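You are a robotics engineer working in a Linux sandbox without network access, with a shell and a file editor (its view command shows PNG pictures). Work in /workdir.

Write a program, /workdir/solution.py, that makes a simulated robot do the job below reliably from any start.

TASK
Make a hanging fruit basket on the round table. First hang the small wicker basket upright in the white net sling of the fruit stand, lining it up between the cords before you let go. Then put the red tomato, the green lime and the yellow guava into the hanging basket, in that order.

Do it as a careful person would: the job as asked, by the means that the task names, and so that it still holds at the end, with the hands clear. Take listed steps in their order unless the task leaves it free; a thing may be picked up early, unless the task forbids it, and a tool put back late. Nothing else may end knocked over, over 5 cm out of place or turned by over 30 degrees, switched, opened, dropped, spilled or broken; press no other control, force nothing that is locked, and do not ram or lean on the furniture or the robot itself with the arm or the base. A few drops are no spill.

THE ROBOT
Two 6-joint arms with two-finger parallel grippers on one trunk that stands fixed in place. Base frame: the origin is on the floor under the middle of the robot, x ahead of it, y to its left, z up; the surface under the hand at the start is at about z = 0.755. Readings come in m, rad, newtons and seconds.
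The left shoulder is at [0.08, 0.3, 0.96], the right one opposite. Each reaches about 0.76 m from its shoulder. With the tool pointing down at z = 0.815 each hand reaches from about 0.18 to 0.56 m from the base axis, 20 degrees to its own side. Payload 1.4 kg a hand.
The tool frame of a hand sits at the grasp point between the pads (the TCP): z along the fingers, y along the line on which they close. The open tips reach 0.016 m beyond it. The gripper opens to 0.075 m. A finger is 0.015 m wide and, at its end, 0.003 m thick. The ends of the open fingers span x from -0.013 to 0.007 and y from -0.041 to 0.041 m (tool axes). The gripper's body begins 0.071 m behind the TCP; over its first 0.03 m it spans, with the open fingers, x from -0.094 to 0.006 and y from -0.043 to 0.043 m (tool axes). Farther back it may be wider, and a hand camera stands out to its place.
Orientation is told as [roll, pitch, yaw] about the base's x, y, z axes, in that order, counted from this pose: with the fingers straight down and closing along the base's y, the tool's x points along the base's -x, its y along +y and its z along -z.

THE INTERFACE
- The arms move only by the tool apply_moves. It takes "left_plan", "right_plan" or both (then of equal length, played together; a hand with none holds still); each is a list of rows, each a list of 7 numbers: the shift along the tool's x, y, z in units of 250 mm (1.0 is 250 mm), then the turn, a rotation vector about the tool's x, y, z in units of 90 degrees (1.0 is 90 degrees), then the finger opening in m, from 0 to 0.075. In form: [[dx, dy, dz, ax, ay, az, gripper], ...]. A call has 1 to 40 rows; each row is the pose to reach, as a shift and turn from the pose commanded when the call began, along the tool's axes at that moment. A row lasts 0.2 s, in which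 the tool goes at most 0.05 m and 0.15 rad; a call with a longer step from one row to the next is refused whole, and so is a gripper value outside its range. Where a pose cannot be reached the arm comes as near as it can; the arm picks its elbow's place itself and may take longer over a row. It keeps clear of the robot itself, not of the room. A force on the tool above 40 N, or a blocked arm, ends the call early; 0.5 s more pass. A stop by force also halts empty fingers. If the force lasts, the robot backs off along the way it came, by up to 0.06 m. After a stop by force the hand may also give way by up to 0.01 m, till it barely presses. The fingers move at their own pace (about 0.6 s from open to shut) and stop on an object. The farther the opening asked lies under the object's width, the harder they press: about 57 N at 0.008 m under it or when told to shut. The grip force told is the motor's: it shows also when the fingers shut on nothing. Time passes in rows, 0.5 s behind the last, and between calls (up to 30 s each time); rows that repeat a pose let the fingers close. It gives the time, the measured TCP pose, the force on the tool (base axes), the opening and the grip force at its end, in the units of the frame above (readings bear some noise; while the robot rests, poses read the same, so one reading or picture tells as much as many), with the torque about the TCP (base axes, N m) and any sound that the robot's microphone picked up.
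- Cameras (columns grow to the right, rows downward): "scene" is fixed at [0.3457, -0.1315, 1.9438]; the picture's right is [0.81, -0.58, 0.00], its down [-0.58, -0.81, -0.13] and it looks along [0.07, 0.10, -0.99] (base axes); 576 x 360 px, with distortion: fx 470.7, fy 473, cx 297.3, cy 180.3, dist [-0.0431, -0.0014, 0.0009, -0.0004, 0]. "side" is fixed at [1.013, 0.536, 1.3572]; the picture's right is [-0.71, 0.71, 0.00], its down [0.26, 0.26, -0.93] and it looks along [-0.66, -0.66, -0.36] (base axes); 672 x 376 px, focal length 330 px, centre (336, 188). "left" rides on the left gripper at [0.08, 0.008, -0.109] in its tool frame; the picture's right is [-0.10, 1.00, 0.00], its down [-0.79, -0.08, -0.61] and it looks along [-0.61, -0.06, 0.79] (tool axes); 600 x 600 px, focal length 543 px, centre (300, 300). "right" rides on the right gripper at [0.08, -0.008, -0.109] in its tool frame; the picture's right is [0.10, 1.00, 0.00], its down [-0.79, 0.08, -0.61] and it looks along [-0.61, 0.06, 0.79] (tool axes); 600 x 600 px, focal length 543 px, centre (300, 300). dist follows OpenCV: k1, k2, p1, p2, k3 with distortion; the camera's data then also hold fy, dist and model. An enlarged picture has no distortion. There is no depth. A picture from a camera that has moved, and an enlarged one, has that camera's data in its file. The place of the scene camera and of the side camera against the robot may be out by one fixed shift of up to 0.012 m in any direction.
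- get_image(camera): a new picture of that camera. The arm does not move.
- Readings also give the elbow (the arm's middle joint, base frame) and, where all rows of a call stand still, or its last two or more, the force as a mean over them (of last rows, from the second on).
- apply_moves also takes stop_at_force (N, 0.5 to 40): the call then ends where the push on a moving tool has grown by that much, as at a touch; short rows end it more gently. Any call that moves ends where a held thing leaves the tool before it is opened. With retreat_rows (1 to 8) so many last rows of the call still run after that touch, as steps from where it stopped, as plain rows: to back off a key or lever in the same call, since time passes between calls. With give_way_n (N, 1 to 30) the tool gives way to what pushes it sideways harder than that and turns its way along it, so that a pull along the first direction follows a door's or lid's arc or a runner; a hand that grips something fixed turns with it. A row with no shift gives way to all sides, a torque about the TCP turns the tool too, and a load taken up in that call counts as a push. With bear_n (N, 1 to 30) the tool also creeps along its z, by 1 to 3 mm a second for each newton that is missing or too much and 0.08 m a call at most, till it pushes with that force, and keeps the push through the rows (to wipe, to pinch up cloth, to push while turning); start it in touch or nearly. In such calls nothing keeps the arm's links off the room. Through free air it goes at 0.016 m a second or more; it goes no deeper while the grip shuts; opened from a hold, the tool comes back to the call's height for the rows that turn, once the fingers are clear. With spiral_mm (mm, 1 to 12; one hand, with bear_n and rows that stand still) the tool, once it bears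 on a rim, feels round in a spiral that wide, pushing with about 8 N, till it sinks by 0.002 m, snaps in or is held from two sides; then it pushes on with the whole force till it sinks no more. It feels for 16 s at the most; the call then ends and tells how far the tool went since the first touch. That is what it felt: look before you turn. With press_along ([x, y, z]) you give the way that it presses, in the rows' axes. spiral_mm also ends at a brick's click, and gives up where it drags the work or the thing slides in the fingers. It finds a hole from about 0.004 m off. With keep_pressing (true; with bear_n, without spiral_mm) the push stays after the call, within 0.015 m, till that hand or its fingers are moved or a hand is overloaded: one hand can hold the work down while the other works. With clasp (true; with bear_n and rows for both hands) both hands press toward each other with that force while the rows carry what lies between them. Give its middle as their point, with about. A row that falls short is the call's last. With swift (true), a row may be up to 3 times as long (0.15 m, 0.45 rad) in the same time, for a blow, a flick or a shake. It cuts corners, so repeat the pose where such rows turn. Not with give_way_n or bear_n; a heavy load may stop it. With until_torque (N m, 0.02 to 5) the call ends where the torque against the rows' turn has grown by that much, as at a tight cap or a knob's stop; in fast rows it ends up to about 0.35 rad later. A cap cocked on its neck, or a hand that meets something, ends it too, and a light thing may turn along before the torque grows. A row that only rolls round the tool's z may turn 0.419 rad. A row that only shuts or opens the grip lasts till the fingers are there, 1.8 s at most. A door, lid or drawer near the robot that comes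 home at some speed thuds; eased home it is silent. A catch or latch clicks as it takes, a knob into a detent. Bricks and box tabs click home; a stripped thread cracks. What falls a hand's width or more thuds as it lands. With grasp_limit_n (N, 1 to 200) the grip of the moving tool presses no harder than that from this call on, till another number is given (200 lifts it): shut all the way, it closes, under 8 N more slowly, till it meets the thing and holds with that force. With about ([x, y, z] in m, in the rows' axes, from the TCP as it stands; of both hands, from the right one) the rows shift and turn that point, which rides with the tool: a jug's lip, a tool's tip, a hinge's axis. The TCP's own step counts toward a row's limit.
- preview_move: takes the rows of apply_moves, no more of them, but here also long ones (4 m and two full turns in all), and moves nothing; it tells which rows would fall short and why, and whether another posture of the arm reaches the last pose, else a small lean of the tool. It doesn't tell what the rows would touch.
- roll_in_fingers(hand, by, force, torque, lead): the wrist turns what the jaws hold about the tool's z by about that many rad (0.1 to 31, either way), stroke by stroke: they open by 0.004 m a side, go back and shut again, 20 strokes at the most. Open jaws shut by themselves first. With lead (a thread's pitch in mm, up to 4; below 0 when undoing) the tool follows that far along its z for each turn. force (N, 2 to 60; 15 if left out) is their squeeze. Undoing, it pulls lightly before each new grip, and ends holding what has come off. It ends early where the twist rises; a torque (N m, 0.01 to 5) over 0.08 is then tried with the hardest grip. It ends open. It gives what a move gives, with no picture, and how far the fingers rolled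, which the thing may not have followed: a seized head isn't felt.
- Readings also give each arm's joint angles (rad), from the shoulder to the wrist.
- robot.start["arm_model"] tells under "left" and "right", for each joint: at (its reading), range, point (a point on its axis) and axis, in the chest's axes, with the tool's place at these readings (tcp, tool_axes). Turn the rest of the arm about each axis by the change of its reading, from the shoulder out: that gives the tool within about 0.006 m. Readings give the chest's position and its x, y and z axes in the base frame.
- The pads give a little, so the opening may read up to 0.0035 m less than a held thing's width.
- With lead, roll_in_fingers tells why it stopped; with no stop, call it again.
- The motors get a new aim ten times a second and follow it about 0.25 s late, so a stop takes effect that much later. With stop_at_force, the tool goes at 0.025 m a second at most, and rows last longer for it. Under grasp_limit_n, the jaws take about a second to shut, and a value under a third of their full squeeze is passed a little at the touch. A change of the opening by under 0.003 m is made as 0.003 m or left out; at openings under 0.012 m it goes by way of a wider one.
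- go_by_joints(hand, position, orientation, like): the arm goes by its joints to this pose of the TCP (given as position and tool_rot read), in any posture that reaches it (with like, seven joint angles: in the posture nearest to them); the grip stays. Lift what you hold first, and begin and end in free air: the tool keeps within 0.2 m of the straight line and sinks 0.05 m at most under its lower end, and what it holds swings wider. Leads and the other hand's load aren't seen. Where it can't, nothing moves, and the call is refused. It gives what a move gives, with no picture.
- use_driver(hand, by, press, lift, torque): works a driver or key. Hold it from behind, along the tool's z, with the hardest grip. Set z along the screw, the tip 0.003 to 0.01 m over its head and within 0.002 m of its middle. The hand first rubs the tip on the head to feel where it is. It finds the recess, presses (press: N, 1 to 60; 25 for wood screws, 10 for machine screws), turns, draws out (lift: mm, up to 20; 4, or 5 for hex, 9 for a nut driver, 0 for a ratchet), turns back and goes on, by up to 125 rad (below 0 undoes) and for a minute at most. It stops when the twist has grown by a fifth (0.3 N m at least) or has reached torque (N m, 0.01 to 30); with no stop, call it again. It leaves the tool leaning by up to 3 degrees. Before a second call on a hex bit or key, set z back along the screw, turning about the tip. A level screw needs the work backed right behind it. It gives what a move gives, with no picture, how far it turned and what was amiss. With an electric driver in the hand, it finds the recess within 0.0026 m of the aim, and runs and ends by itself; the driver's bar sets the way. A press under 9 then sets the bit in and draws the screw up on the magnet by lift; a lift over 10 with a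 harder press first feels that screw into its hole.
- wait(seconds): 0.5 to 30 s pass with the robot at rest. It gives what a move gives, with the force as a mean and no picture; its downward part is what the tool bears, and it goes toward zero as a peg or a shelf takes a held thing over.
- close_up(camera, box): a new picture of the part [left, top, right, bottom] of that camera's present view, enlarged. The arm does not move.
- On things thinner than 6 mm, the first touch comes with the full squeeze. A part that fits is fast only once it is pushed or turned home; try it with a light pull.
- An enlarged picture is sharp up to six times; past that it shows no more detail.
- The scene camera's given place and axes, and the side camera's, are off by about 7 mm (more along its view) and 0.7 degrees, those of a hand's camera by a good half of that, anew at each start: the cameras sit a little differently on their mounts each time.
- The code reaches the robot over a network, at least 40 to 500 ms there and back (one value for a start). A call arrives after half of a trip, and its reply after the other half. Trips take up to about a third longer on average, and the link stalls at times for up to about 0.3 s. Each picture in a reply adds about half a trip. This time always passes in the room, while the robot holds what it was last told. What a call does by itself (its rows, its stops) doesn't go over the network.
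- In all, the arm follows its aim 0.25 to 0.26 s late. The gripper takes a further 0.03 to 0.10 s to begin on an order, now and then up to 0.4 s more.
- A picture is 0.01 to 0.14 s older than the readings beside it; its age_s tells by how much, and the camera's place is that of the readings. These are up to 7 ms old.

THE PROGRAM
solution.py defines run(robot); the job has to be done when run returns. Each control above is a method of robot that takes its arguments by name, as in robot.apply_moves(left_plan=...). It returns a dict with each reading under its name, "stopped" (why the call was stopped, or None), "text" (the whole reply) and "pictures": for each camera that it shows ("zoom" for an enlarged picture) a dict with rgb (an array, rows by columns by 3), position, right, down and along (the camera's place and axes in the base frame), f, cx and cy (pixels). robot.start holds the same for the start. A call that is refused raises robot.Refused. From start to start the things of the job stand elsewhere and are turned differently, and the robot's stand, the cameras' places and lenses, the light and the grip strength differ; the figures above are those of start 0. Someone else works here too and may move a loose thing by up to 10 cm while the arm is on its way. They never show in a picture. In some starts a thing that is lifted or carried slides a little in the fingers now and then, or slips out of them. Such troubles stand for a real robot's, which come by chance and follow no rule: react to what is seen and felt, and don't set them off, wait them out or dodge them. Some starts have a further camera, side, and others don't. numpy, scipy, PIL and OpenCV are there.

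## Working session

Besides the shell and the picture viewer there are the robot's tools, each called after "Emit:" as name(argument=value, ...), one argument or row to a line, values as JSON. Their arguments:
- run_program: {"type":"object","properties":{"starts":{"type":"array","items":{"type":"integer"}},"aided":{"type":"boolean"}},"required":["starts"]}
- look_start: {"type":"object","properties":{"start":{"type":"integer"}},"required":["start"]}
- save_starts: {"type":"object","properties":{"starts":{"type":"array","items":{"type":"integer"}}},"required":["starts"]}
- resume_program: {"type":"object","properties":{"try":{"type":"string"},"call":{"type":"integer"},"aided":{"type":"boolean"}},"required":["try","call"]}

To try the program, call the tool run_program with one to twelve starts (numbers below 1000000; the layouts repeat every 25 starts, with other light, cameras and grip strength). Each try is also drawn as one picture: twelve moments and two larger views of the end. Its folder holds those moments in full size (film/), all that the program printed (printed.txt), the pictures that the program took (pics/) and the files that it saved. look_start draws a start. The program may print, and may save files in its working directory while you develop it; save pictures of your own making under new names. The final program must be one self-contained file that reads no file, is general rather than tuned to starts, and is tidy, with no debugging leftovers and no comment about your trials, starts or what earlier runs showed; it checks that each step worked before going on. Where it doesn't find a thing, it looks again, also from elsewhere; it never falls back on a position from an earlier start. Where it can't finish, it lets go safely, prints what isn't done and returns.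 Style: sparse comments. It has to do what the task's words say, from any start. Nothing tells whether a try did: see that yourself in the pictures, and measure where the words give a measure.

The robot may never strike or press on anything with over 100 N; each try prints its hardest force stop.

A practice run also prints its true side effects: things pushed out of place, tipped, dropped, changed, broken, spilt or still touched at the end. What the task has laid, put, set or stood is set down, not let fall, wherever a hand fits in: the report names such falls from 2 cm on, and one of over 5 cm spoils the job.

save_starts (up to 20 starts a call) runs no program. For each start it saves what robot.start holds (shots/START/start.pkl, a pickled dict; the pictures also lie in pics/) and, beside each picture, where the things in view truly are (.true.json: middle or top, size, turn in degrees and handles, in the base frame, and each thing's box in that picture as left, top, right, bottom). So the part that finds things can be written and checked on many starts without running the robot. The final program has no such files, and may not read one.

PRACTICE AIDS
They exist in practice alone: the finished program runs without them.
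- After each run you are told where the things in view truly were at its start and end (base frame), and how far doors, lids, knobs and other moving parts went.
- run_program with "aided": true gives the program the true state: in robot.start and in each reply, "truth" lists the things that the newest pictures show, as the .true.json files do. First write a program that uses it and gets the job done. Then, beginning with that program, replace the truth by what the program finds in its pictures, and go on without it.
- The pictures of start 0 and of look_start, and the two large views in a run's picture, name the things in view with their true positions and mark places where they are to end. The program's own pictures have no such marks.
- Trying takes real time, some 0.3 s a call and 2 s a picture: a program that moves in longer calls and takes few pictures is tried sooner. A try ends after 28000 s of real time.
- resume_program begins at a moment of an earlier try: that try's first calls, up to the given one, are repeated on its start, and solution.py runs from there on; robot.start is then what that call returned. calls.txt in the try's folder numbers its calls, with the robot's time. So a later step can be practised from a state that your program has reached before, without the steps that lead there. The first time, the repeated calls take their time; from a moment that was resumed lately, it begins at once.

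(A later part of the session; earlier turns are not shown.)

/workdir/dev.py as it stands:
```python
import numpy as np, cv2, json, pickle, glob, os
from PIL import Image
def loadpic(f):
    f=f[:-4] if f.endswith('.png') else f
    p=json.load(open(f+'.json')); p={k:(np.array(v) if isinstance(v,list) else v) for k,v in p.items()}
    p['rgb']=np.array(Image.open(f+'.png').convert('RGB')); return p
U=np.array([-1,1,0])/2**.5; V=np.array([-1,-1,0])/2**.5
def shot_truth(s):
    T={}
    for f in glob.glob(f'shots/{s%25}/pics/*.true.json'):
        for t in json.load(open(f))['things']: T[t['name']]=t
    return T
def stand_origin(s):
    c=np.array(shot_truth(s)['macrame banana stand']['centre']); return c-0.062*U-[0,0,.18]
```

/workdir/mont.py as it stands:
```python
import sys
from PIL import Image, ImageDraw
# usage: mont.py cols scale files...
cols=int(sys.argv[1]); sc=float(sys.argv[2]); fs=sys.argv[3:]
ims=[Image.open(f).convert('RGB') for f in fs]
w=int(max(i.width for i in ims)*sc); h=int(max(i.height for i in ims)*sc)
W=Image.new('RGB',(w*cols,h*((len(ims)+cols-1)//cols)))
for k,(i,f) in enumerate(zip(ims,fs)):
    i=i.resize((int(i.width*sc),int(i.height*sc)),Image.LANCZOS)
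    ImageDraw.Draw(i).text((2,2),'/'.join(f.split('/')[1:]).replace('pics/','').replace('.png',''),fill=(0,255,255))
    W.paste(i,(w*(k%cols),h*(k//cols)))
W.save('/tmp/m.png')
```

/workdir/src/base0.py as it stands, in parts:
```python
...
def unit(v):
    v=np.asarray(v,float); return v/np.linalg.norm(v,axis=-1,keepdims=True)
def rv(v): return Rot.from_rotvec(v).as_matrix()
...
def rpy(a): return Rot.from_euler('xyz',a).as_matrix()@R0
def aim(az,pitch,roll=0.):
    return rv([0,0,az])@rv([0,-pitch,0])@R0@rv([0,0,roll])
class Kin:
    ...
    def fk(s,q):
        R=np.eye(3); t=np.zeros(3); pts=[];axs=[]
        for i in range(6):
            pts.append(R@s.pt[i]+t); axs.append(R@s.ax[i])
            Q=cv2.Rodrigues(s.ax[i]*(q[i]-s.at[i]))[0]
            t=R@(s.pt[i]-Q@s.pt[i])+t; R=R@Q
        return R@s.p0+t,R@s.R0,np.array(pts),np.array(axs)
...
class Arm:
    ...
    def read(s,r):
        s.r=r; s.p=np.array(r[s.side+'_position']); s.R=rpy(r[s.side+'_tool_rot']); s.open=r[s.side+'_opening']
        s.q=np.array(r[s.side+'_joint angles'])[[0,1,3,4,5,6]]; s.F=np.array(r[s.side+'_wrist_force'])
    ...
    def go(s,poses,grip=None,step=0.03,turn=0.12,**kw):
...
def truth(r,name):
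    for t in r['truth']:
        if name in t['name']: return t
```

View /tmp/m.png

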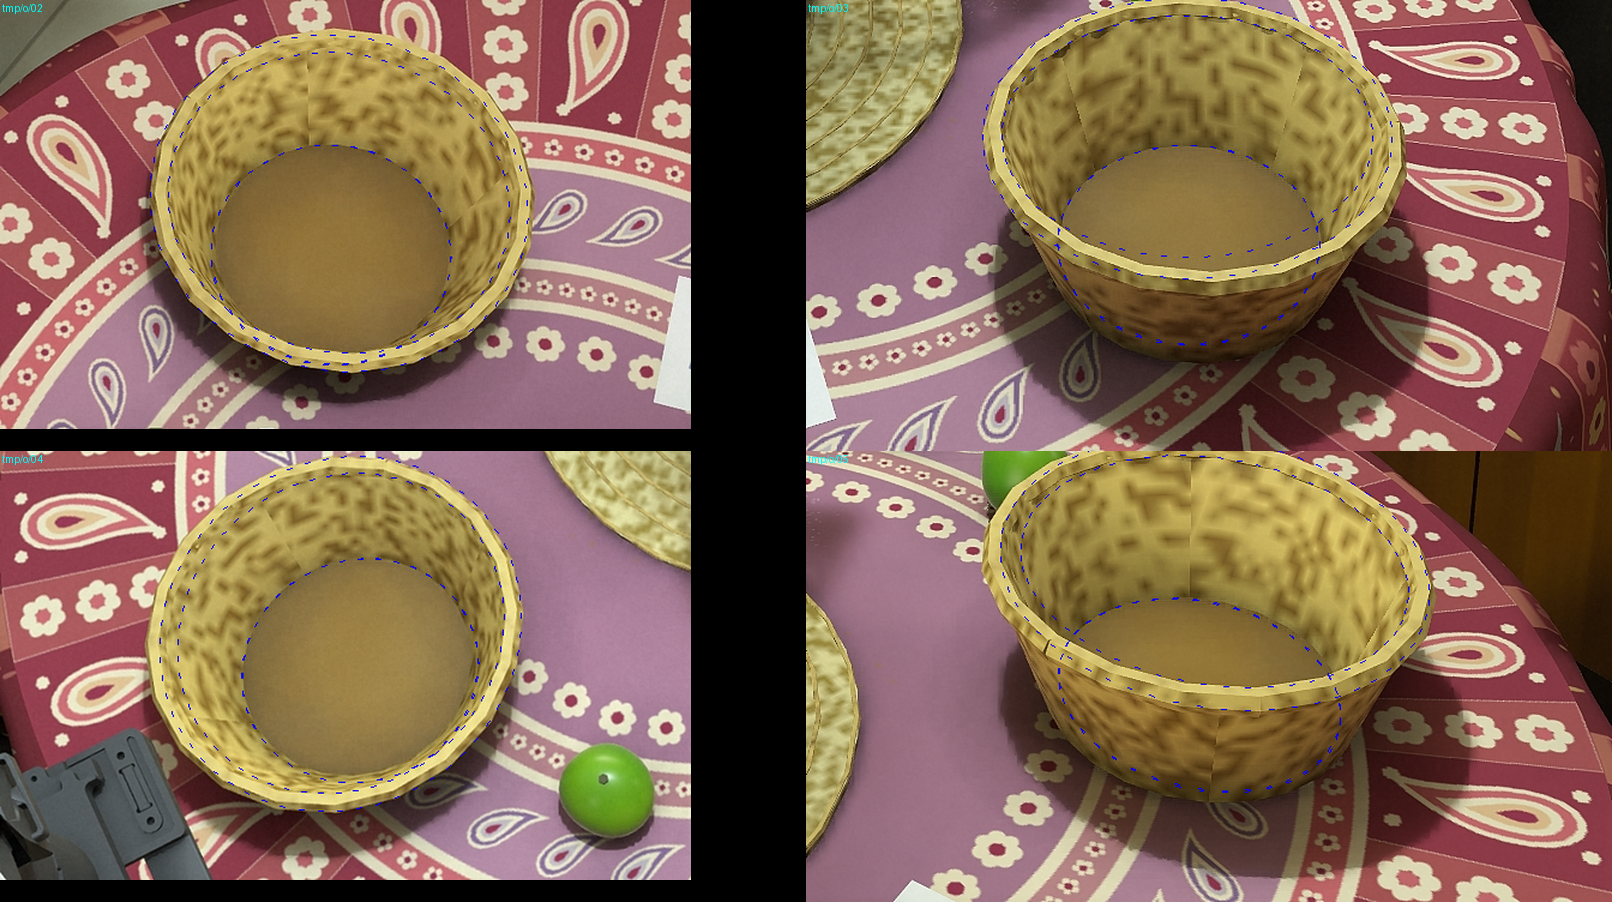

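```bash
cd /workdir
cat > src/base1.py <<'E'
def ik(side,p,R):
    s=1 if side=='left' else -1
    x,y,z=R[...,0],R[...,1],R[...,2]
    W=p-0.1666*z-0.0435*x-np.array([0.06,0.3*s,0.96])
    az=np.arctan2(W[...,1],W[...,0]); er=np.stack([np.cos(az),np.sin(az),0*az],-1); et=np.cross(UP,er)
    zr,zt=(z*er).sum(-1),(z*et).sum(-1); wr=np.arctan2(zr,z[...,2])%(2*np.pi)
    r=np.hypot(W[...,0],W[...,1])-0.02-0.074*np.sin(wr); h=W[...,2]-0.074*np.cos(wr)
    d=np.hypot(r,h); L1,L2=0.264,0.2522
    bend=np.arccos(np.clip((d*d-L1*L1-L2*L2)/(2*L1*L2),-1,1))
    q2=np.arctan2(r,h)-np.arctan2(L2*np.sin(bend),L1+L2*np.cos(bend)); q4=bend+0.24
    a6=-np.cos(wr)[...,None]*er+np.sin(wr)[...,None]*UP
    roll=np.arctan2((y*a6).sum(-1),-(x*a6).sum(-1))
    q=np.stack([-s*az,q2,q4,wr-q2-q4,np.pi/2+s*np.arcsin(np.clip(zt,-1,1)),-s*roll],-1)
    lo=np.array([-2.58,-1.53,.035,-1.535,.035,-2.06]); hi=np.array([3.02,2.06,3.05,1.535,3.1,2.06])
    return q,np.minimum(L1+L2-d,0.1*np.minimum(q-lo,hi-q).min(-1))
def wall_grip(al,phi,sg,depth=0.018,w=np.radians(19)):
    er=np.array([np.cos(al),np.sin(al),0]); et=np.cross(UP,er)
    n=np.cos(w)*er-np.sin(w)*UP; g=-np.sin(w)*er-np.cos(w)*UP
    z=np.cos(phi)*g+np.sin(phi)*et; y=sg*n
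    return 0.0816*er+0.063*UP+depth*g,np.c_[np.cross(y,z),y,z]
E
cat > /tmp/t.py <<'E'
exec(open('src/base0.py').read()); exec(open('src/base1.py').read()); exec(open('dev.py').read())
st=pickle.load(open('shots/0/start.pkl','rb'))
for side in ('left','right'):
    K=Kin(st,side); q=np.array([.4,.3,1.2,.7,1.9,.5]); p,R,_,_=K.fk(q); print(ik(side,p,R))
for c in [(.507,-.083),(.578,-.083),(.578,-.154),(.614,-.119),(.614,-.048),(.578,-.013)]:
    seat=np.array([*c,.985])+0.058*U; az=np.arctan2(seat[1]-.3,seat[0]-.06); print(c)
    for phi in (-60,-50,-40,-30,0,20,30,40,50,60):
        best=[]
        for al in np.radians(np.arange(-180,180,5)):
            for sg in (1,-1):
                g,R=wall_grip(az+np.pi+al,np.radians(phi),sg)
                q,m=ik('left',seat+g+[0,0,.035],R); best.append((m,np.degrees(al),sg,q))
        m,al,sg,q=max(best,key=lambda b:b[0]); print('  ',phi,round(m,3),round(al),sg,q.round(2),end='\n' if phi in(-30,60) or c==(.614,-.119) else ';') if abs(phi)in(30,40,50) or c==(.614,-.119) else 0
    print()
E
python3 /tmp/t.py
```

```text
(array([0.40099563, 0.29834974, 1.20311959, 0.69879118, 1.90076663,
       0.50058953]), np.float64(0.058672942576521225))
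(array([0.40049331, 0.29795438, 1.20408561, 0.69807278, 1.9004482 ,
       0.5003483 ]), np.float64(0.058788407335974124))
(0.507, -0.083)
   -50 0.1 -55 1 [0.59 0.2  1.51 0.53 1.76 0.57];   -40 0.071 -45 1 [0.6  0.29 1.3  0.82 1.79 0.73];   -30 0.046 -35 1 [0.61 0.39 1.1  1.07 1.77 0.9 ]
   30 0.046 35 -1 [ 0.79  0.39  1.1   1.07  1.37 -0.9 ];   40 0.071 45 -1 [ 0.8   0.29  1.3   0.82  1.35 -0.73];   50 0.1 55 -1 [ 0.81  0.2   1.51  0.53  1.39 -0.57];
(0.578, -0.083)
   -50 0.06 -45 1 [0.59 0.42 1.21 0.65 1.95 0.73];   -40 0.033 -20 -1 [ 0.84  0.6   1.01  1.1   2.22 -1.73];   -30 0.028 -20 -1 [ 0.79  0.61  0.91  1.2   2.03 -1.76]
   30 0.028 20 1 [0.45 0.61 0.91 1.2  1.11 1.76];   40 0.033 20 1 [0.41 0.6  1.01 1.1  0.92 1.73];   50 0.06 45 -1 [ 0.66  0.42  1.21  0.65  1.19 -0.73];
(0.578, -0.154)
   -50 0.025 -45 1 [0.68 0.64 0.86 0.78 1.95 0.73];   -40 0.016 -25 -1 [ 0.88  0.77  0.74  1.12  2.16 -1.87];   -30 0.006 -30 -1 [ 0.81  0.77  0.65  1.21  1.92 -2.  ]
   30 0.006 30 1 [0.61 0.77 0.65 1.21 1.22 2.  ];   40 0.016 25 1 [0.54 0.77 0.74 1.12 0.98 1.87];   50 0.025 45 -1 [ 0.75  0.64  0.86  0.78  1.19 -0.73];
(0.614, -0.119)
   -60 0.051 -50 1 [0.61 0.54 1.14 0.44 2.   0.63]
   -50 0.02 -45 1 [0.6  0.68 0.79 0.81 1.95 0.73]
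   -40 0.011 -25 -1 [ 0.8   0.82  0.66  1.15  2.16 -1.88]
   -30 0.006 -30 -1 [ 0.73  0.83  0.54  1.26  1.92 -2.  ]
   0 -0.05 -15 -1 [ 0.65  0.94  0.24  1.64  1.49 -1.8 ]
   20 -0.01 35 1 [0.61 0.95 0.24 1.49 1.46 2.13]
   30 0.006 30 1 [0.54 0.83 0.54 1.26 1.22 2.  ]
   40 0.011 25 1 [0.47 0.82 0.66 1.15 0.98 1.88]
   50 0.02 45 -1 [ 0.67  0.68  0.79  0.81  1.19 -0.73]
   60 0.051 50 -1 [ 0.66  0.54  1.14  0.44  1.14 -0.63]

(0.614, -0.048)
   -50 0.051 -45 1 [0.5  0.47 1.14 0.68 1.95 0.73];   -40 0.029 -20 -1 [ 0.75  0.66  0.92  1.13  2.22 -1.74];   -30 0.02 -20 -1 [ 0.7   0.68  0.79  1.25  2.03 -1.77]
   30 0.02 20 1 [0.38 0.68 0.79 1.25 1.12 1.77];   40 0.029 20 1 [0.33 0.66 0.92 1.13 0.93 1.74];   50 0.051 45 -1 [ 0.57  0.47  1.14  0.68  1.19 -0.73];
(0.578, -0.013)
   -50 0.089 -45 1 [0.48 0.26 1.43 0.6  1.95 0.73];   -40 0.059 -40 1 [0.46 0.36 1.2  0.87 1.87 0.82];   -30 0.034 -30 1 [0.46 0.47 0.97 1.14 1.84 1.  ]
   30 0.034 30 -1 [ 0.58  0.47  0.97  1.14  1.31 -1.  ];   40 0.059 40 -1 [ 0.58  0.36  1.2   0.87  1.27 -0.82];   50 0.089 45 -1 [ 0.56  0.26  1.43  0.6   1.2  -0.73];
```

```bash
cd /workdir && cat > src/e2.py <<'E'
U=np.array([-1,1,0])/2**.5; V=np.array([-1,-1,0])/2**.5
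def bt(r,o):
    t=truth(r,'basket'); d=np.array(t['centre'])-o
    print('   basket uvz',np.round([d@U,d@V,d[2]],3),'tilt',t['tilt'],'yaw',t['yaw'],t['foot_top_z']); return np.array(t['centre']),t
def run(robot):
    log=[]
    L=Arm(robot,'left',log); R=Arm(robot,'right',log)
    c=np.array(truth(robot.start,'stand')['centre']); o=c-0.062*U-[0,0,.18]
    b=np.array(truth(robot.start,'basket')['centre']); b[2]=.755
    Rt=aim(np.radians(35),np.radians(42)); tgt=o+0.12*U+[0,0,.24]
    R.go([(tgt-0.36*Rt@rv([0,.15,0])@[-0.61,0,0.79]-Rt@[0.08,0,-0.109],Rt)])
    al=np.arctan2(b[1]-.3,b[0]-.06)+np.pi-np.radians(45); g,G=wall_grip(al,np.radians(-42),1)
    d=unit(G@[0.5,0,0.85])
    L.go([(L.cp+[-.03,0,.03],L.cR),(b+g-0.07*d,G)],grip=0.05)
    robot.get_image(camera='left')
    L.go([(b+g,G)],step=.015)
    robot.get_image(camera='left'); robot.get_image(camera='scene')
    r=L.go([(b+g,G)]*3,grip=0.0,grasp_limit_n=40); bt(r,o)
    robot.get_image(camera='left')
    r=L.go([(b+g+[0,0,.05],G)],step=.015); bc,t=bt(r,o)
    robot.get_image(camera='left'); robot.get_image(camera='scene');robot.close_up(camera='side',box=[300,200,500,350])
    seat=o+0.122*U+[0,0,.224]; az=np.arctan2(seat[1]-.3,seat[0]-.06)
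    g2,G2=wall_grip(az+np.pi-np.radians(45),np.radians(-42),1)
    mid=b+g+[-.08,-.03,0]; mid[2]=seat[2]+g2[2]+.05
    r=L.go([(mid,G),(seat+g2+[0,0,.04]+.05*U,G2),(seat+g2+[0,0,.025],G2)]); bt(r,o)
    for h in (.025,.015,.008,.003,-.002):
        bc,t=bt(L.r,o)
        r=L.go([(L.cp+seat+[0,0,h+.0335]-bc,G2)],step=.01)
        if h in (.025,-.002):
            robot.get_image(camera='right'); robot.get_image(camera='left'); robot.get_image(camera='scene');robot.close_up(camera='side',box=[215,130,375,260])
    bt(L.r,o)
    r=L.go([(L.cp,G2)]*3,grip=0.03); bt(r,o)
    r=L.go([(L.cp-.07*unit(G2@[0.5,0,0.85]),G2)],step=.015); bt(r,o)
    r=L.go([(L.cp+[-.1,.15,0],G2)]); bt(r,o)
    robot.get_image(camera='right'); robot.get_image(camera='scene');robot.close_up(camera='side',box=[215,130,375,260])
    pickle.dump(log,open('log.pkl','wb'))
E
cat src/base0.py src/base1.py src/e2.py > solution.py
```

```text
(no output)
```

Emit:
run_program(
  starts=[0],
  aided=true,
)

```text
start 0: the program ran to its end; ended at 32 s after 32 calls; force stops 0; side effects: none; picture: runs/006_start0/film.png
truly, at the start (base frame, m): bread basket middle [0.53, 0.17, 0.789], turned -48.0 degrees; macrame banana stand middle [0.543, -0.119, 0.939], turned 135.0 degrees; plum tomato middle [0.334, -0.116, 0.778], turned 18.0 degrees; lime middle [0.412, 0.096, 0.777], turned 79.0 degrees; guava middle [0.245, -0.028, 0.777], turned -75.0 degrees; straw mat middle [0.61, -0.128, 0.757], turned 135.0 degrees; shopping note middle [0.731, 0.066, 0.755], its own corners [[0.796, 0.075, 0.755], [0.696, 0.121, 0.755], [0.666, 0.058, 0.755], [0.766, 0.011, 0.756]], 100% lying open
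truly, at the end (base frame, m): bread basket middle [0.505, -0.08, 1.02], turned -67.0 degrees; macrame banana stand middle [0.543, -0.119, 0.939], turned 135.0 degrees; plum tomato middle [0.334, -0.116, 0.778], turned 18.0 degrees; lime middle [0.412, 0.096, 0.777], turned 79.0 degrees; guava middle [0.245, -0.028, 0.777], turned -75.0 degrees; straw mat middle [0.61, -0.128, 0.757], turned 135.0 degrees
right t 2.2 p [ 0.3285 -0.1991  1.0802] err mm [-3.5 -2.1 -7.8] deg [-0.5  1.6 -0.7] open 0.075 F [-3.  0. -5.] 
left t 5.1 p [0.4713 0.2483 0.8714] err mm [ 1.8 -0.1  5.6] deg [-0.2 -0.6  0.1] open 0.0501 F [-0.2  0.6  2.7] 
left t 7.1 p [0.4887 0.2364 0.8026] err mm [-4.   0.5  1.6] deg [-0.1  0.5 -0.1] open 0.0501 F [-2.2  1.9  2. ] 
left t 10.4 p [0.4914 0.2359 0.8038] err mm [-1.3  0.   2.8] deg [-0.2  0.1 -0.2] open 0.0066 F [-2.7  0.2  1.7] 
   basket uvz [ 0.278 -0.198  0.03 ] tilt 0 yaw -46.0 [0.755, 0.823]
left t 12.2 p [0.4854 0.2369 0.8416] err mm [-7.3  1.  -9.4] deg [ 0.2  1.9 -0.1] open 0.0066 F [ 1.2 -0.6 -3.4] 
   basket uvz [ 0.284 -0.195  0.065] tilt 2 yaw -46.0 [0.786, 0.862]
left t 17.2 p [0.4907 0.002  1.0525] err mm [-4.   3.1 -1.5] deg [ 0.5  0.7 -0.2] open 0.0066 F [-6.2  5.1 -5.9] 
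   basket uvz [ 0.128 -0.005  0.275] tilt 1 yaw -72.0 [0.998, 1.07]
   basket uvz [ 0.128 -0.005  0.275] tilt 1 yaw -72.0 [0.998, 1.07]
left t 18.3 p [ 0.4918 -0.0051  1.0587] err mm [-3.4  3.5 -2.8] deg [ 0.5  0.8 -0.3] open 0.0066 F [-5.   5.  -4.7] 
   basket uvz [ 0.122 -0.001  0.281] tilt 1 yaw -72.0 [1.004, 1.076]
left t 20.6 p [ 0.4921 -0.0062  1.0505] err mm [-2.7  3.  -2.5] deg [ 0.7  1.1 -0.4] open 0.0066 F [ 3.1 -1.4  1.6] 
   basket uvz [0.121 0.    0.272] tilt 2 yaw -72.0 [0.994, 1.068]
left t 21.5 p [ 0.4944 -0.0078  1.0425] err mm [ 0.  1. -4.] deg [ 0.5  0.9 -0.1] open 0.0066 F [ 8.9 -7.4  4.6] 
   basket uvz [ 0.118 -0.001  0.264] tilt 1 yaw -72.0 [0.987, 1.06]
left t 22.4 p [ 0.4943 -0.0082  1.0412] err mm [ 3.3 -1.8 -1.8] deg [-0.4  0.2 -0. ] open 0.0066 F [ 6.5 -4.2  3.3] 
   basket uvz [ 0.116 -0.001  0.264] tilt 0 yaw -71.0 [0.989, 1.057]
left t 23.5 p [ 0.4928 -0.0072  1.041 ] err mm [ 6.3 -4.3  6.5] deg [-1.4 -1.2  0.2] open 0.0066 F [ 5.5 -3.9  2.9] 
   basket uvz [ 0.118 -0.001  0.266] tilt 2 yaw -71.0 [0.988, 1.062]
left t 26.8 p [ 0.4937 -0.0069  1.0413] err mm [ 7.2 -4.   6.8] deg [-1.5 -1.3  0.3] open 0.0297 F [ 2.3 -1.8  1.4] 
   basket uvz [0.116 0.    0.261] tilt 4 yaw -70.0 [0.978, 1.061]
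left t 28.5 p [0.4722 0.0151 1.0914] err mm [ 1.4 -3.1 -7.9] deg [0.5 0.7 0.4] open 0.0297 F [-3.9  2.9 -4.9] 
   basket uvz [ 0.116 -0.001  0.261] tilt 5 yaw -67.0 [0.977, 1.064]
left t 30.6 p [0.3734 0.1661 1.0998] err mm [ 2.6 -2.1  0.5] deg [ 0.  -0.3  0.1] open 0.0297 F [ 3.2 -2.7  3.4] 
   basket uvz [ 0.116 -0.001  0.261] tilt 5 yaw -67.0 [0.977, 1.064]
```

```bash
cd /workdir && python3 mont.py 5 0.66 $(ls runs/006_start0/pics/0*.png | grep -v 000_ | grep -v scene)
```

```text
(no output)
```

View /tmp/m.png

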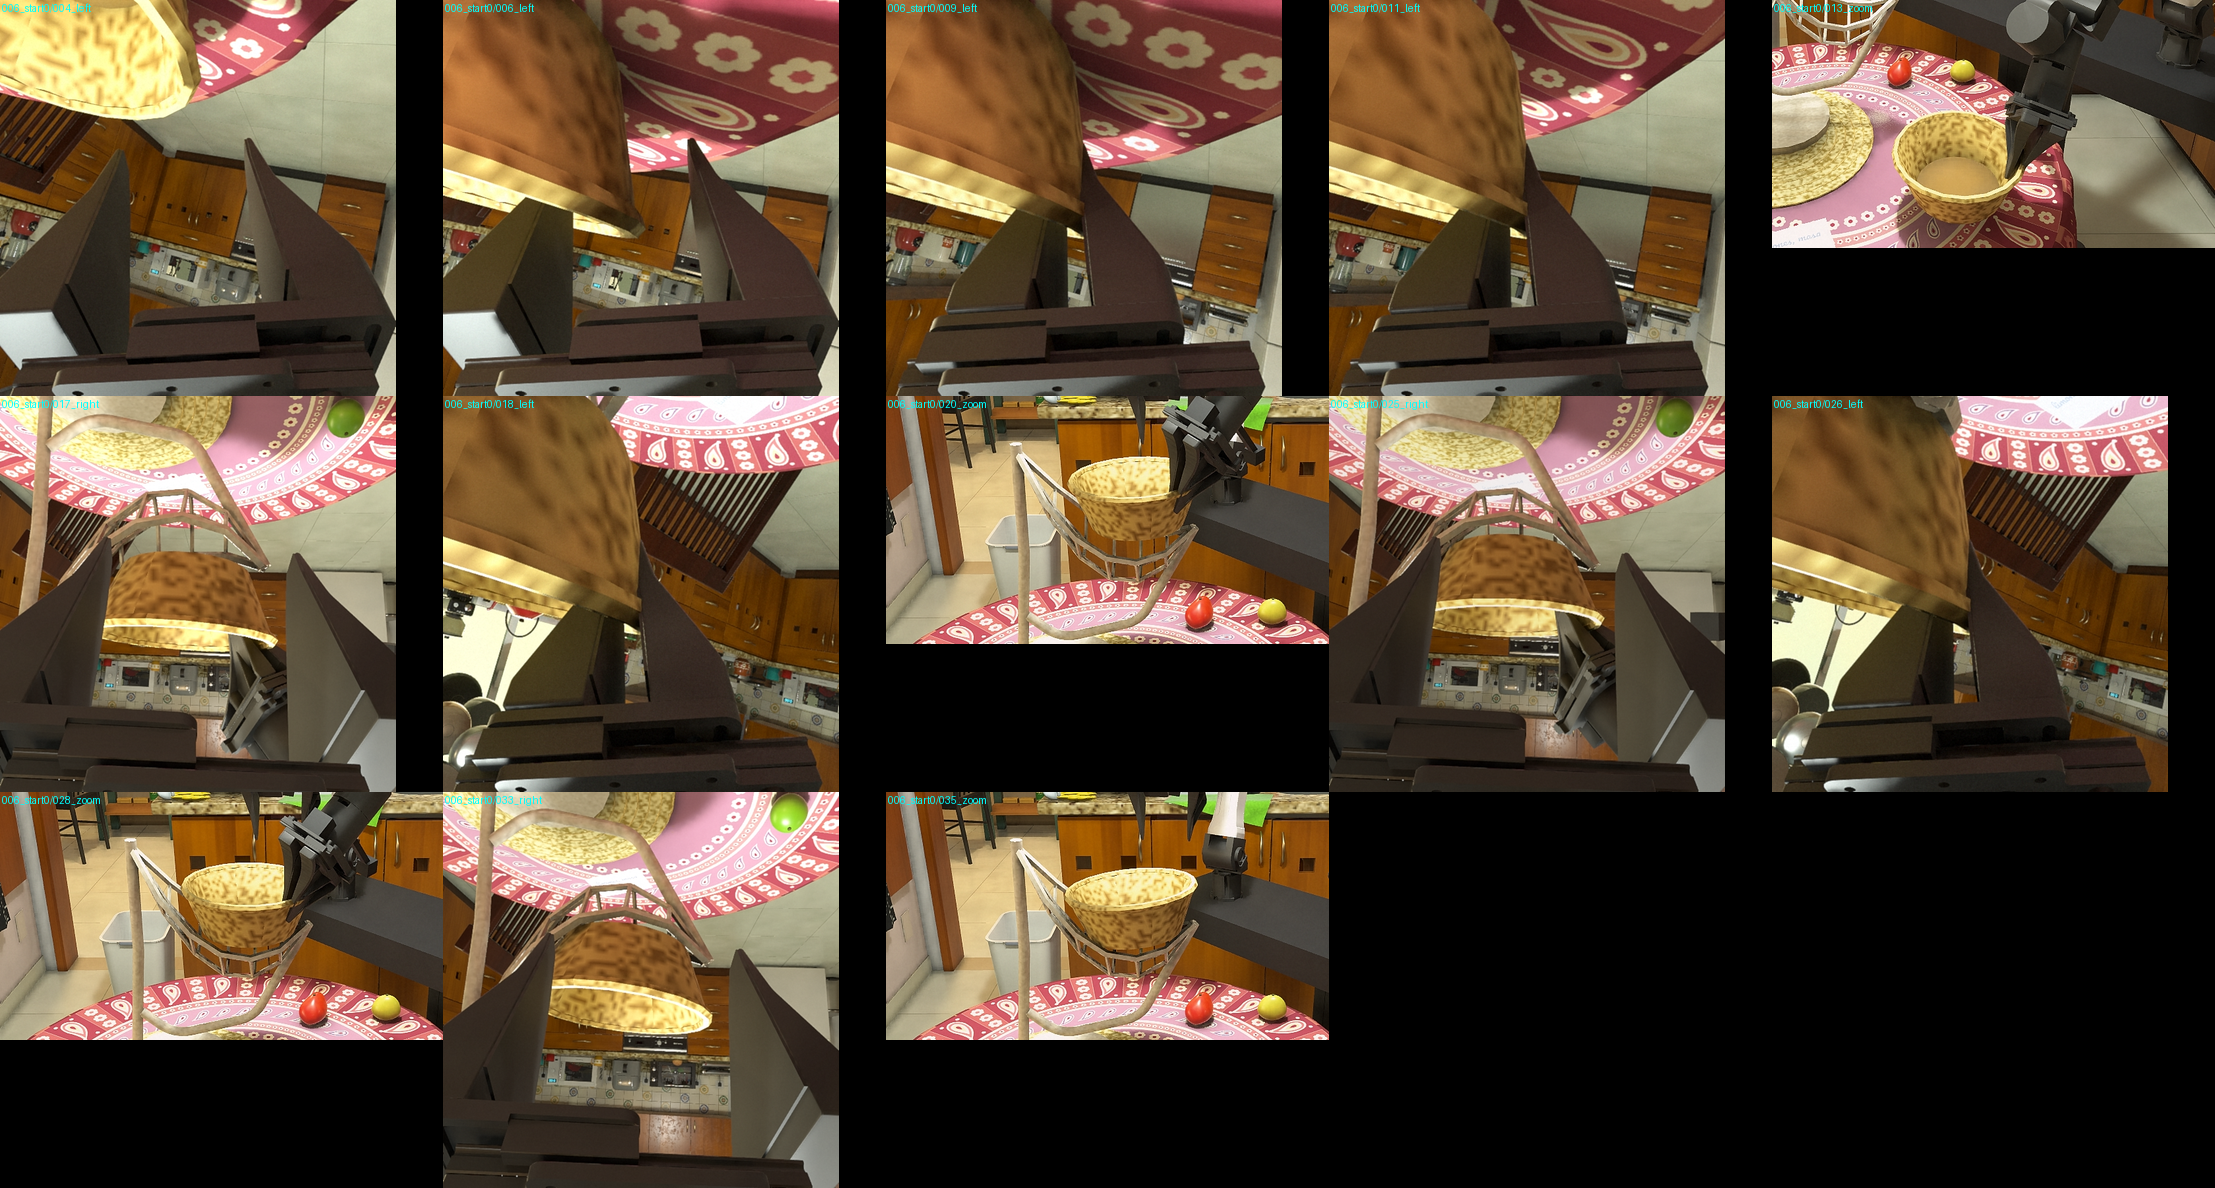

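```bash
cd /workdir
python3 - <<'E'
s=open('src/e2.py').read()
s=s[:s.index("    for h in (.025,.015")]
s=s.replace("robot.get_image(camera='left'); robot.get_image(camera='scene');robot.close_up(camera='side',box=[300,200,500,350])","").replace("robot.get_image(camera='left'); robot.get_image(camera='scene')","").replace("robot.get_image(camera='left')","")
s+='''
    import io,contextlib
    for u,v in [(.122,0),(.128,0),(.135,0),(.108,0),(.124,.006),(.124,-.012),(.124,.018),(.124,0)]:
        with contextlib.redirect_stdout(io.StringIO()):
            seat=o+u*U+v*V+[0,0,.264]
            for h in (.02,.012,.006,.002):
                bc,t=bt(L.r,o)
                r=L.go([(L.cp+seat+[0,0,h]-bc,G2)],step=.01)
        print('try',u,v); bt(L.r,o)
        with contextlib.redirect_stdout(io.StringIO()):
            r=L.go([(L.cp,G2)]*8,grip=0.04)
        bt(r,o)
        with contextlib.redirect_stdout(io.StringIO()):
            if (u,v)!=(.124,0):
                r=L.go([(L.cp,G2)]*3,grip=0.0); r=L.go([(L.cp+[0,0,.02],G2)])
    r=L.go([(L.cp-.07*unit(G2@[0.5,0,0.85]),G2)],step=.015); bt(r,o)
    r=L.go([([.4,.25,1.06],aim(np.radians(-45),np.radians(45)))],grip=.075); bt(r,o)
    r=L.go([([.5,.2,1.0],aim(np.radians(-45),np.radians(20)))],grip=.05); bt(r,o)
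    r=robot.close_up(camera='side',box=[350,100,540,290])
    robot.close_up(camera='scene',box=[170,0,370,150])
    print(L.p,L.R)
    pickle.dump(log,open('log.pkl','wb'))
'''
open('src/e3.py','w').write(s)
E
cat src/base0.py src/base1.py src/e3.py > solution.py
```

```text
(no output)
```

Emit:
run_program(
  starts=[0],
  aided=true,
)

```text
start 0: the program ran to its end; ended at 111 s after 78 calls; force stops 0; side effects: bread basket was dropped, not set down; picture: runs/007_start0/film.png
truly, at the start (base frame, m): bread basket middle [0.53, 0.17, 0.789], turned -48.0 degrees; macrame banana stand middle [0.543, -0.119, 0.939], turned 135.0 degrees; plum tomato middle [0.334, -0.116, 0.778], turned 18.0 degrees; lime middle [0.412, 0.096, 0.777], turned 79.0 degrees; guava middle [0.245, -0.028, 0.777], turned -75.0 degrees; straw mat middle [0.61, -0.128, 0.757], turned 135.0 degrees; shopping note middle [0.731, 0.066, 0.755], its own corners [[0.796, 0.075, 0.755], [0.696, 0.121, 0.755], [0.666, 0.058, 0.755], [0.766, 0.011, 0.756]], 100% lying open
truly, at the end (base frame, m): bread basket middle [0.143, 0.295, 0.034], turned 90.0 degrees; macrame banana stand middle [0.543, -0.119, 0.939], turned 135.0 degrees; plum tomato middle [0.334, -0.116, 0.778], turned 18.0 degrees; lime middle [0.412, 0.096, 0.777], turned 79.0 degrees; guava middle [0.245, -0.028, 0.777], turned -75.0 degrees; seat cushion middle [0.943, 0.339, 0.449]; straw mat middle [0.61, -0.128, 0.757], turned 135.0 degrees
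 0 yaw -49.0 [0.755, 0.822]
   basket uvz [ 0.255 -0.272  0.03 ] tilt 0 yaw -49.0 [0.755, 0.822]
try 0.124 -0.012
   basket uvz [ 0.255 -0.272  0.03 ] tilt 0 yaw -49.0 [0.755, 0.822]
   basket uvz [ 0.255 -0.272  0.03 ] tilt 0 yaw -49.0 [0.755, 0.822]
try 0.124 0.018
   basket uvz [ 0.255 -0.272  0.03 ] tilt 0 yaw -49.0 [0.755, 0.822]
   basket uvz [ 0.255 -0.272  0.03 ] tilt 0 yaw -49.0 [0.755, 0.822]
try 0.124 0
   basket uvz [ 0.255 -0.272  0.03 ] tilt 0 yaw -49.0 [0.755, 0.822]
   basket uvz [ 0.255 -0.272  0.03 ] tilt 0 yaw -49.0 [0.755, 0.822]
left t 93.4 p [ 0.4425 -0.0736  1.1181] err mm [ 3183.9  9073.8 -7948.7] deg [-0.9 -0.8 -0.4] open 0.0399 F [ 1.6 -0.8 -0.6] 
   basket uvz [ 0.255 -0.272  0.03 ] tilt 0 yaw -49.0 [0.755, 0.822]
left t 99.5 p [0.6509 0.5047 0.6265] err mm [ 3096.6  8767.7 -7686.7] deg [-0.8 -1.7  1.8] open 0.075 F [-7.3 -4.1  4. ] 
left t 100.4 p [0.6505 0.5047 0.6246] err mm [ 2800.6  7883.2 -6935.1] deg [-2.6 -0.6  6.3] open 0.075 F [-3.5 -2.4  2. ] 
left t 101.3 p [0.6497 0.5052 0.6231] err mm [ 2504.1  6999.2 -6183. ] deg [-4.3  0.5 10.9] open 0.075 F [-3.2 -1.9  3.4] 
left t 102.2 p [0.6492 0.5064 0.6227] err mm [ 2208.   6116.  -5429.8] deg [-6.   1.4 15.3] open 0.075 F [-0.9 -1.2  1.1] 
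left t 103.1 p [0.6476 0.5075 0.6204] err mm [ 1910.7  5232.6 -4678.5] deg [-7.8  2.4 19.9] open 0.075 F [-0.8 -1.9  2.6] 
left t 104.1 p [0.6456 0.5086 0.6171] err mm [ 1613.   4349.2 -3928.2] deg [-9.5  3.5 24.4] open 0.075 F [-1.3 -0.7  3. ] 
left t 105.0 p [0.6454 0.5104 0.6177] err mm [ 1317.2  3466.6 -3174. ] deg [-11.2   4.3  28.9] open 0.075 F [ 0.  -0.9  1.4] 
left t 105.9 p [0.644 0.512 0.616] err mm [ 1020.1  2583.7 -2422.2] deg [-12.9   5.3  33.5] open 0.075 F [-0.2 -0.1  1.9] 
left t 106.8 p [0.6425 0.5141 0.6146] err mm [  722.9  1701.4 -1670. ] deg [-14.5   6.1  38.1] open 0.075 F [ 0.5 -0.3  1.5] 
left t 107.7 p [0.6394 0.5203 0.6092] err mm [ 424.2  823.1 -921.8] deg [-15.8   6.4  42.4] open 0.075 F [0.2 0.2 1.6] 
left t 108.6 p [0.6321 0.5225 0.5986] err mm [ 232.1  272.5 -461.4] deg [-17.1   7.5  45.3] open 0.075 F [1.2 0.1 1.1] 
   basket uvz [ 0.638 -0.01  -0.725] tilt 0 yaw 90.0 [0.0, 0.067]
left t 110.0 p [0.6318 0.5226 0.5985] err mm [ 131.8  322.6 -401.5] deg [-26.5 -16.3  48.5] open 0.0501 F [-2.6 -2.2  3.2] 
   basket uvz [ 0.638 -0.01  -0.725] tilt 0 yaw 90.0 [0.0, 0.067]
[0.6318 0.5226 0.5985] [[-0.70988157 -0.01088589  0.70423693]
 [-0.22661212  0.95024324 -0.21373989]
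 [-0.66686964 -0.31131863 -0.67702703]]
```

```bash
cd /workdir && head -12 runs/007_start0/printed.txt | cut -c1-200; head -8 runs/007_start0/calls.txt;  head -12 runs/006_start0/calls.txt
```

```text
right t 2.2 p [ 0.3285 -0.1991  1.0802] err mm [-3.5 -2.1 -7.8] deg [-0.5  1.6 -0.7] open 0.075 F [-3.  0. -5.] 
left t 5.1 p [0.4713 0.2483 0.8714] err mm [ 1.8 -0.1  5.6] deg [-0.2 -0.6  0.1] open 0.0501 F [-0.2  0.6  2.7] 
left t 6.8 p [0.4889 0.2367 0.8027] err mm [-3.8  0.8  1.7] deg [-0.1  0.5 -0.1] open 0.0501 F [-2.7  0.5  1.9] 
left t 9.5 p [0.4922 0.2366 0.8047] err mm [-0.5  0.7  3.7] deg [-0.3 -0.2  0.1] open 0.0 F [-2.3  0.9  0.7] 
   basket uvz [ 0.255 -0.272  0.03 ] tilt 0 yaw -49.0 [0.755, 0.822]
left t 11.1 p [0.4896 0.2363 0.8453] err mm [-3.1  0.4 -5.7] deg [ 0.1  0.7 -0.1] open 0.0 F [ 0.1  0.9 -2.8] 
   basket uvz [ 0.255 -0.272  0.03 ] tilt 0 yaw -49.0 [0.755, 0.822]
left t 15.2 p [4.9350e-01 1.0000e-04 1.0584e+00] err mm [-1.2  1.2  4.4] deg [-0.3 -0.4  0.1] open 0.0 F [ 2.  -0.4  1.2] 
   basket uvz [ 0.255 -0.272  0.03 ] tilt 0 yaw -49.0 [0.755, 0.822]
try 0.122 0
   basket uvz [ 0.255 -0.272  0.03 ] tilt 0 yaw -49.0 [0.755, 0.822]
   basket uvz [ 0.255 -0.272  0.03 ] tilt 0 yaw -49.0 [0.755, 0.822]
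1 2.2 s apply_moves
2 5.1 s apply_moves
3 6.8 s apply_moves
4 9.5 s apply_moves
5 11.1 s apply_moves
6 15.2 s apply_moves
7 17.6 s apply_moves
8 18.5 s apply_moves
1 2.2 s apply_moves
2 5.1 s apply_moves
3 5.3 s get_image
4 7.1 s apply_moves
5 7.3 s get_image
6 7.7 s get_image
7 10.4 s apply_moves
8 10.7 s get_image
9 12.2 s apply_moves
10 12.4 s get_image
11 12.8 s get_image
12 13.1 s close_up
```

```bash
cd /workdir
python3 - <<'E'
s=open('src/e3.py').read()
a=s.index("    al=np.arctan2"); b=s.index("    r=L.go([(b+g+[0,0,.05]")
s=s[:a]+'''    for k in range(4):
        b=np.array(truth(L.r,'basket')['centre']); b[2]=.755
        al=np.arctan2(b[1]-.3,b[0]-.06)+np.pi-np.radians(45); g,G=wall_grip(al,np.radians(-42),1)
        d=unit(G@[0.5,0,0.85])
        L.go([(L.cp+[-.03,0,.06],L.cR),(b+g-0.07*d,G)],grip=0.05)
        if np.linalg.norm((truth(L.r,'basket')['centre']-b)[:2])>.005: continue
        L.go([(b+g,G)],step=.015)
        r=L.go([(b+g,G)]*3,grip=0.0,grasp_limit_n=40); bt(r,o)
        if L.open>.003: break
        L.go([(b+g-0.07*d,G)],grip=0.05)
'''+s[b:]
s=s.replace("                r=L.go([(L.cp+seat+[0,0,h]-bc,G2)],step=.01)","                assert np.linalg.norm(seat-bc)<.06\n                r=L.go([(L.cp+seat+[0,0,h]-bc,G2)],step=.01)")
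open('src/e3.py','w').write(s)
E
cat src/base0.py src/base1.py src/e3.py > solution.py
```

```text
(no output)
```

Emit:
run_program(
  starts=[0],
  aided=true,
)

```text
start 0: the program ran to its end; ended at 106 s after 66 calls; force stops 0; side effects: none; picture: runs/008_start0/film.png
truly, at the start (base frame, m): bread basket middle [0.53, 0.17, 0.789], turned -48.0 degrees; macrame banana stand middle [0.543, -0.119, 0.939], turned 135.0 degrees; plum tomato middle [0.334, -0.116, 0.778], turned 18.0 degrees; lime middle [0.412, 0.096, 0.777], turned 79.0 degrees; guava middle [0.245, -0.028, 0.777], turned -75.0 degrees; straw mat middle [0.61, -0.128, 0.757], turned 135.0 degrees; shopping note middle [0.731, 0.066, 0.755], its own corners [[0.796, 0.075, 0.755], [0.696, 0.121, 0.755], [0.666, 0.058, 0.755], [0.766, 0.011, 0.756]], 100% lying open
truly, at the end (base frame, m): bread basket middle [0.488, -0.082, 1.022], turned -77.0 degrees; macrame banana stand middle [0.541, -0.12, 0.939], turned 135.0 degrees; plum tomato middle [0.334, -0.116, 0.778], turned 18.0 degrees; lime middle [0.412, 0.096, 0.777], turned 79.0 degrees; guava middle [0.245, -0.028, 0.777], turned -75.0 degrees; shopping note middle [0.731, 0.066, 0.755], its own corners [[0.796, 0.075, 0.755], [0.696, 0.121, 0.755], [0.666, 0.058, 0.755], [0.766, 0.011, 0.756]], 100% lying open; straw mat middle [0.61, -0.128, 0.757], turned 135.0 degrees
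truly, parts that move: fan pull chain slides from 0 (shut) to 18 (open) mm: -0 at the start, -0 to -0 on the way, -0 at the end
3.5  1.2  0.6] deg [ 0.1  0.5 -0.1] open 0.0501 F [-3.7  0.6  2.5] 
left t 11.9 p [0.5229 0.2693 0.8044] err mm [-0.1 -0.1  3.4] deg [-0.1 -0.2 -0.2] open 0.0093 F [-0.6  0.3  2. ] 
   basket uvz [ 0.277 -0.249  0.03 ] tilt 0 yaw -49.0 [0.755, 0.823]
left t 13.4 p [0.5156 0.2701 0.8385] err mm [ -7.4   0.7 -12.5] deg [ 0.2  1.9 -0.1] open 0.0093 F [-0.1  0.  -6.1] 
   basket uvz [ 0.284 -0.243  0.06 ] tilt 2 yaw -49.0 [0.781, 0.858]
left t 17.7 p [0.4917 0.0011 1.0522] err mm [-3.   2.2 -1.8] deg [ 0.6  0.1 -0.1] open 0.0093 F [-7.2  6.1 -6.8] 
   basket uvz [ 0.126 -0.004  0.274] tilt 2 yaw -79.0 [0.996, 1.069]
try 0.122 0
   basket uvz [0.12  0.    0.267] tilt 2 yaw -79.0 [0.989, 1.062]
   basket uvz [ 0.117 -0.001  0.261] tilt 6 yaw -78.0 [0.974, 1.066]
try 0.128 0
   basket uvz [ 0.126 -0.001  0.269] tilt 3 yaw -82.0 [0.989, 1.067]
   basket uvz [ 0.122 -0.002  0.261] tilt 10 yaw -80.0 [0.967, 1.073]
try 0.135 0
   basket uvz [0.129 0.001 0.271] tilt 3 yaw -83.0 [0.991, 1.069]
   basket uvz [0.126 0.    0.261] tilt 11 yaw -82.0 [0.964, 1.076]
try 0.108 0
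   basket uvz [ 0.108 -0.001  0.268] tilt 9 yaw -94.0 [0.978, 1.076]
   basket uvz [0.114 0.    0.262] tilt 1 yaw -95.0 [0.985, 1.057]
try 0.124 0.006
   basket uvz [0.124 0.007 0.269] tilt 12 yaw -92.0 [0.973, 1.083]
   basket uvz [0.124 0.006 0.261] tilt 13 yaw -92.0 [0.965, 1.075]
try 0.124 -0.012
   basket uvz [ 0.124 -0.011  0.269] tilt 11 yaw -94.0 [0.974, 1.081]
   basket uvz [ 0.124 -0.004  0.261] tilt 12 yaw -95.0 [0.963, 1.077]
try 0.124 0.018
   basket uvz [0.124 0.018 0.27 ] tilt 21 yaw -75.0 [0.958, 1.1]
   basket uvz [0.127 0.013 0.263] tilt 21 yaw -77.0 [0.955, 1.09]
try 0.124 0
   basket uvz [0.127 0.013 0.263] tilt 21 yaw -77.0 [0.955, 1.09]
   basket uvz [0.127 0.013 0.263] tilt 21 yaw -77.0 [0.955, 1.09]
left t 100.5 p [0.4963 0.0055 1.1299] err mm [-12.3 -34.1 -83.9] deg [ 0.1 -0.3  0.1] open 0.0399 F [ 0.5 -0.4 -0.6] 
   basket uvz [0.127 0.013 0.263] tilt 21 yaw -77.0 [0.955, 1.09]
left t 103.3 p [0.3908 0.2181 0.9773] err mm [ -9.2 -31.9 -82.7] deg [ 0.1 -0.   0.3] open 0.075 F [-0.2 -1.  -0.6] 
   basket uvz [0.127 0.013 0.263] tilt 21 yaw -77.0 [0.955, 1.09]
left t 105.0 p [0.4869 0.1674 0.9193] err mm [-13.1 -32.6 -80.7] deg [-0.3 -0.6 -0.4] open 0.0498 F [-8.2  1.9 -1.6] 
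   basket uvz [0.127 0.013 0.263] tilt 21 yaw -77.0 [0.955, 1.09]
[0.4869 0.1674 0.9193] [[-0.65606206  0.71216949  0.2497943 ]
 [ 0.66744695  0.70199758 -0.24842294]
 [-0.35227423  0.00374358 -0.93588934]]
```

```bash
cd /workdir
cat > src/e4.py <<'E'
def run(robot):
    log=[]
    L=Arm(robot,'left',log)
    sp=robot.start['pictures']['side']
    def shot():
        d=L.p+L.R@[-.02,0,-.11]-sp['position']; u=sp['cx']+sp['f']*(d@sp['right'])/(d@sp['along']); v=sp['cy']+sp['f']*(d@sp['down'])/(d@sp['along'])
        robot.close_up(camera='side',box=[int(u-85),int(v-85),int(u+85),int(v+85)])
    for R,g in ((aim(np.radians(-45),np.radians(50)),.05),(aim(np.radians(-45),np.radians(50),np.radians(-80)),.05),(aim(np.radians(-45),np.radians(50),np.radians(90)),.075)):
        L.go([([.52,.12,1.07],R)],grip=g); shot()
    pickle.dump(log,open('log.pkl','wb'))
E
cat src/base0.py src/base1.py src/e4.py > solution.py
```

```text
(no output)
```

Emit:
run_program(
  starts=[0],
  aided=true,
)

```text
start 0: the program ran to its end; ended at 13 s after 6 calls; force stops 0; side effects: none; picture: runs/009_start0/film.png
truly, at the start (base frame, m): bread basket middle [0.53, 0.17, 0.789], turned -48.0 degrees; macrame banana stand middle [0.543, -0.119, 0.939], turned 135.0 degrees; plum tomato middle [0.334, -0.116, 0.778], turned 18.0 degrees; lime middle [0.412, 0.096, 0.777], turned 79.0 degrees; guava middle [0.245, -0.028, 0.777], turned -75.0 degrees; straw mat middle [0.61, -0.128, 0.757], turned 135.0 degrees; shopping note middle [0.731, 0.066, 0.755], its own corners [[0.796, 0.075, 0.755], [0.696, 0.121, 0.755], [0.666, 0.058, 0.755], [0.766, 0.011, 0.756]], 100% lying open
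truly, at the end (base frame, m): bread basket middle [0.53, 0.17, 0.789], turned -48.0 degrees; macrame banana stand middle [0.543, -0.119, 0.939], turned 135.0 degrees; plum tomato middle [0.334, -0.116, 0.778], turned 18.0 degrees; lime middle [0.412, 0.096, 0.777], turned 79.0 degrees; guava middle [0.245, -0.028, 0.777], turned -75.0 degrees; straw mat middle [0.61, -0.128, 0.757], turned 135.0 degrees; shopping note middle [0.731, 0.066, 0.755], its own corners [[0.796, 0.075, 0.755], [0.696, 0.121, 0.755], [0.666, 0.058, 0.755], [0.766, 0.011, 0.756]], 100% lying open
left t 2.6 p [0.5184 0.1237 1.0707] err mm [-1.6  3.7  0.7] deg [0.  0.3 0.6] open 0.0501 F [-8.5  1.5 -5.8] 
left t 6.0 p [0.5211 0.1186 1.0645] err mm [ 1.1 -1.4 -5.5] deg [ 0.8  0.7 -0.3] open 0.0501 F [ 5.6 -1.2  1.6] 
left t 12.9 p [0.5212 0.1193 1.0654] err mm [ 1.2 -0.7 -4.6] deg [0.1 0.8 0.2] open 0.075 F [ 4.8 -1.9  1.5]
```

```bash
cd /workdir && cat > /tmp/t.py <<'E'
exec(open('src/base0.py').read()); exec(open('dev.py').read())
d=sorted(glob.glob('runs/*_start0'))[-1]; log=pickle.load(open(d+'/log.pkl','rb')); ims=[]
for f,r in zip(sorted(glob.glob(d+'/pics/*zoom.png')),log):
    p=loadpic(f); im=cv2.resize(p['rgb'],None,fx=2,fy=2,interpolation=cv2.INTER_CUBIC); im=(255*(im/255)**.6).astype(np.uint8); P=np.array(r['left_position']); R=rpy(r['left_tool_rot'])
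    def px(x):
        e=P+R@x-p['position']; return (int(2*(p['cx']+p['f']*(e@p['right'])/(e@p['along']))),int(2*(p['cy']+p['f']*(e@p['down'])/(e@p['along']))))
    if len(ims)==0: pts=[[x,0,z] for x in np.arange(-.14,.101,.02) for z in np.arange(-.28,.03,.02)]
    else: pts=[[-.0435,x,z] for x in np.arange(-.08,.081,.02) for z in np.arange(-.28,.03,.02)]
    for x in pts: cv2.circle(im,px(x),2,(255,0,0) if abs(x[2])<1e-6 or abs(x[0]+x[1]+(.0435 if ims else 0))<1e-6 else (0,255,0),-1)
    cv2.circle(im,px([0,0,0]),5,(255,255,0),1); cv2.circle(im,px([.08,.008,-.109]),5,(255,255,0),1)
    ims.append(im[:,300:1050])
Image.fromarray(np.hstack(ims)).save('/tmp/m.png')
E
python3 /tmp/t.py
```

```text
(no output)
```

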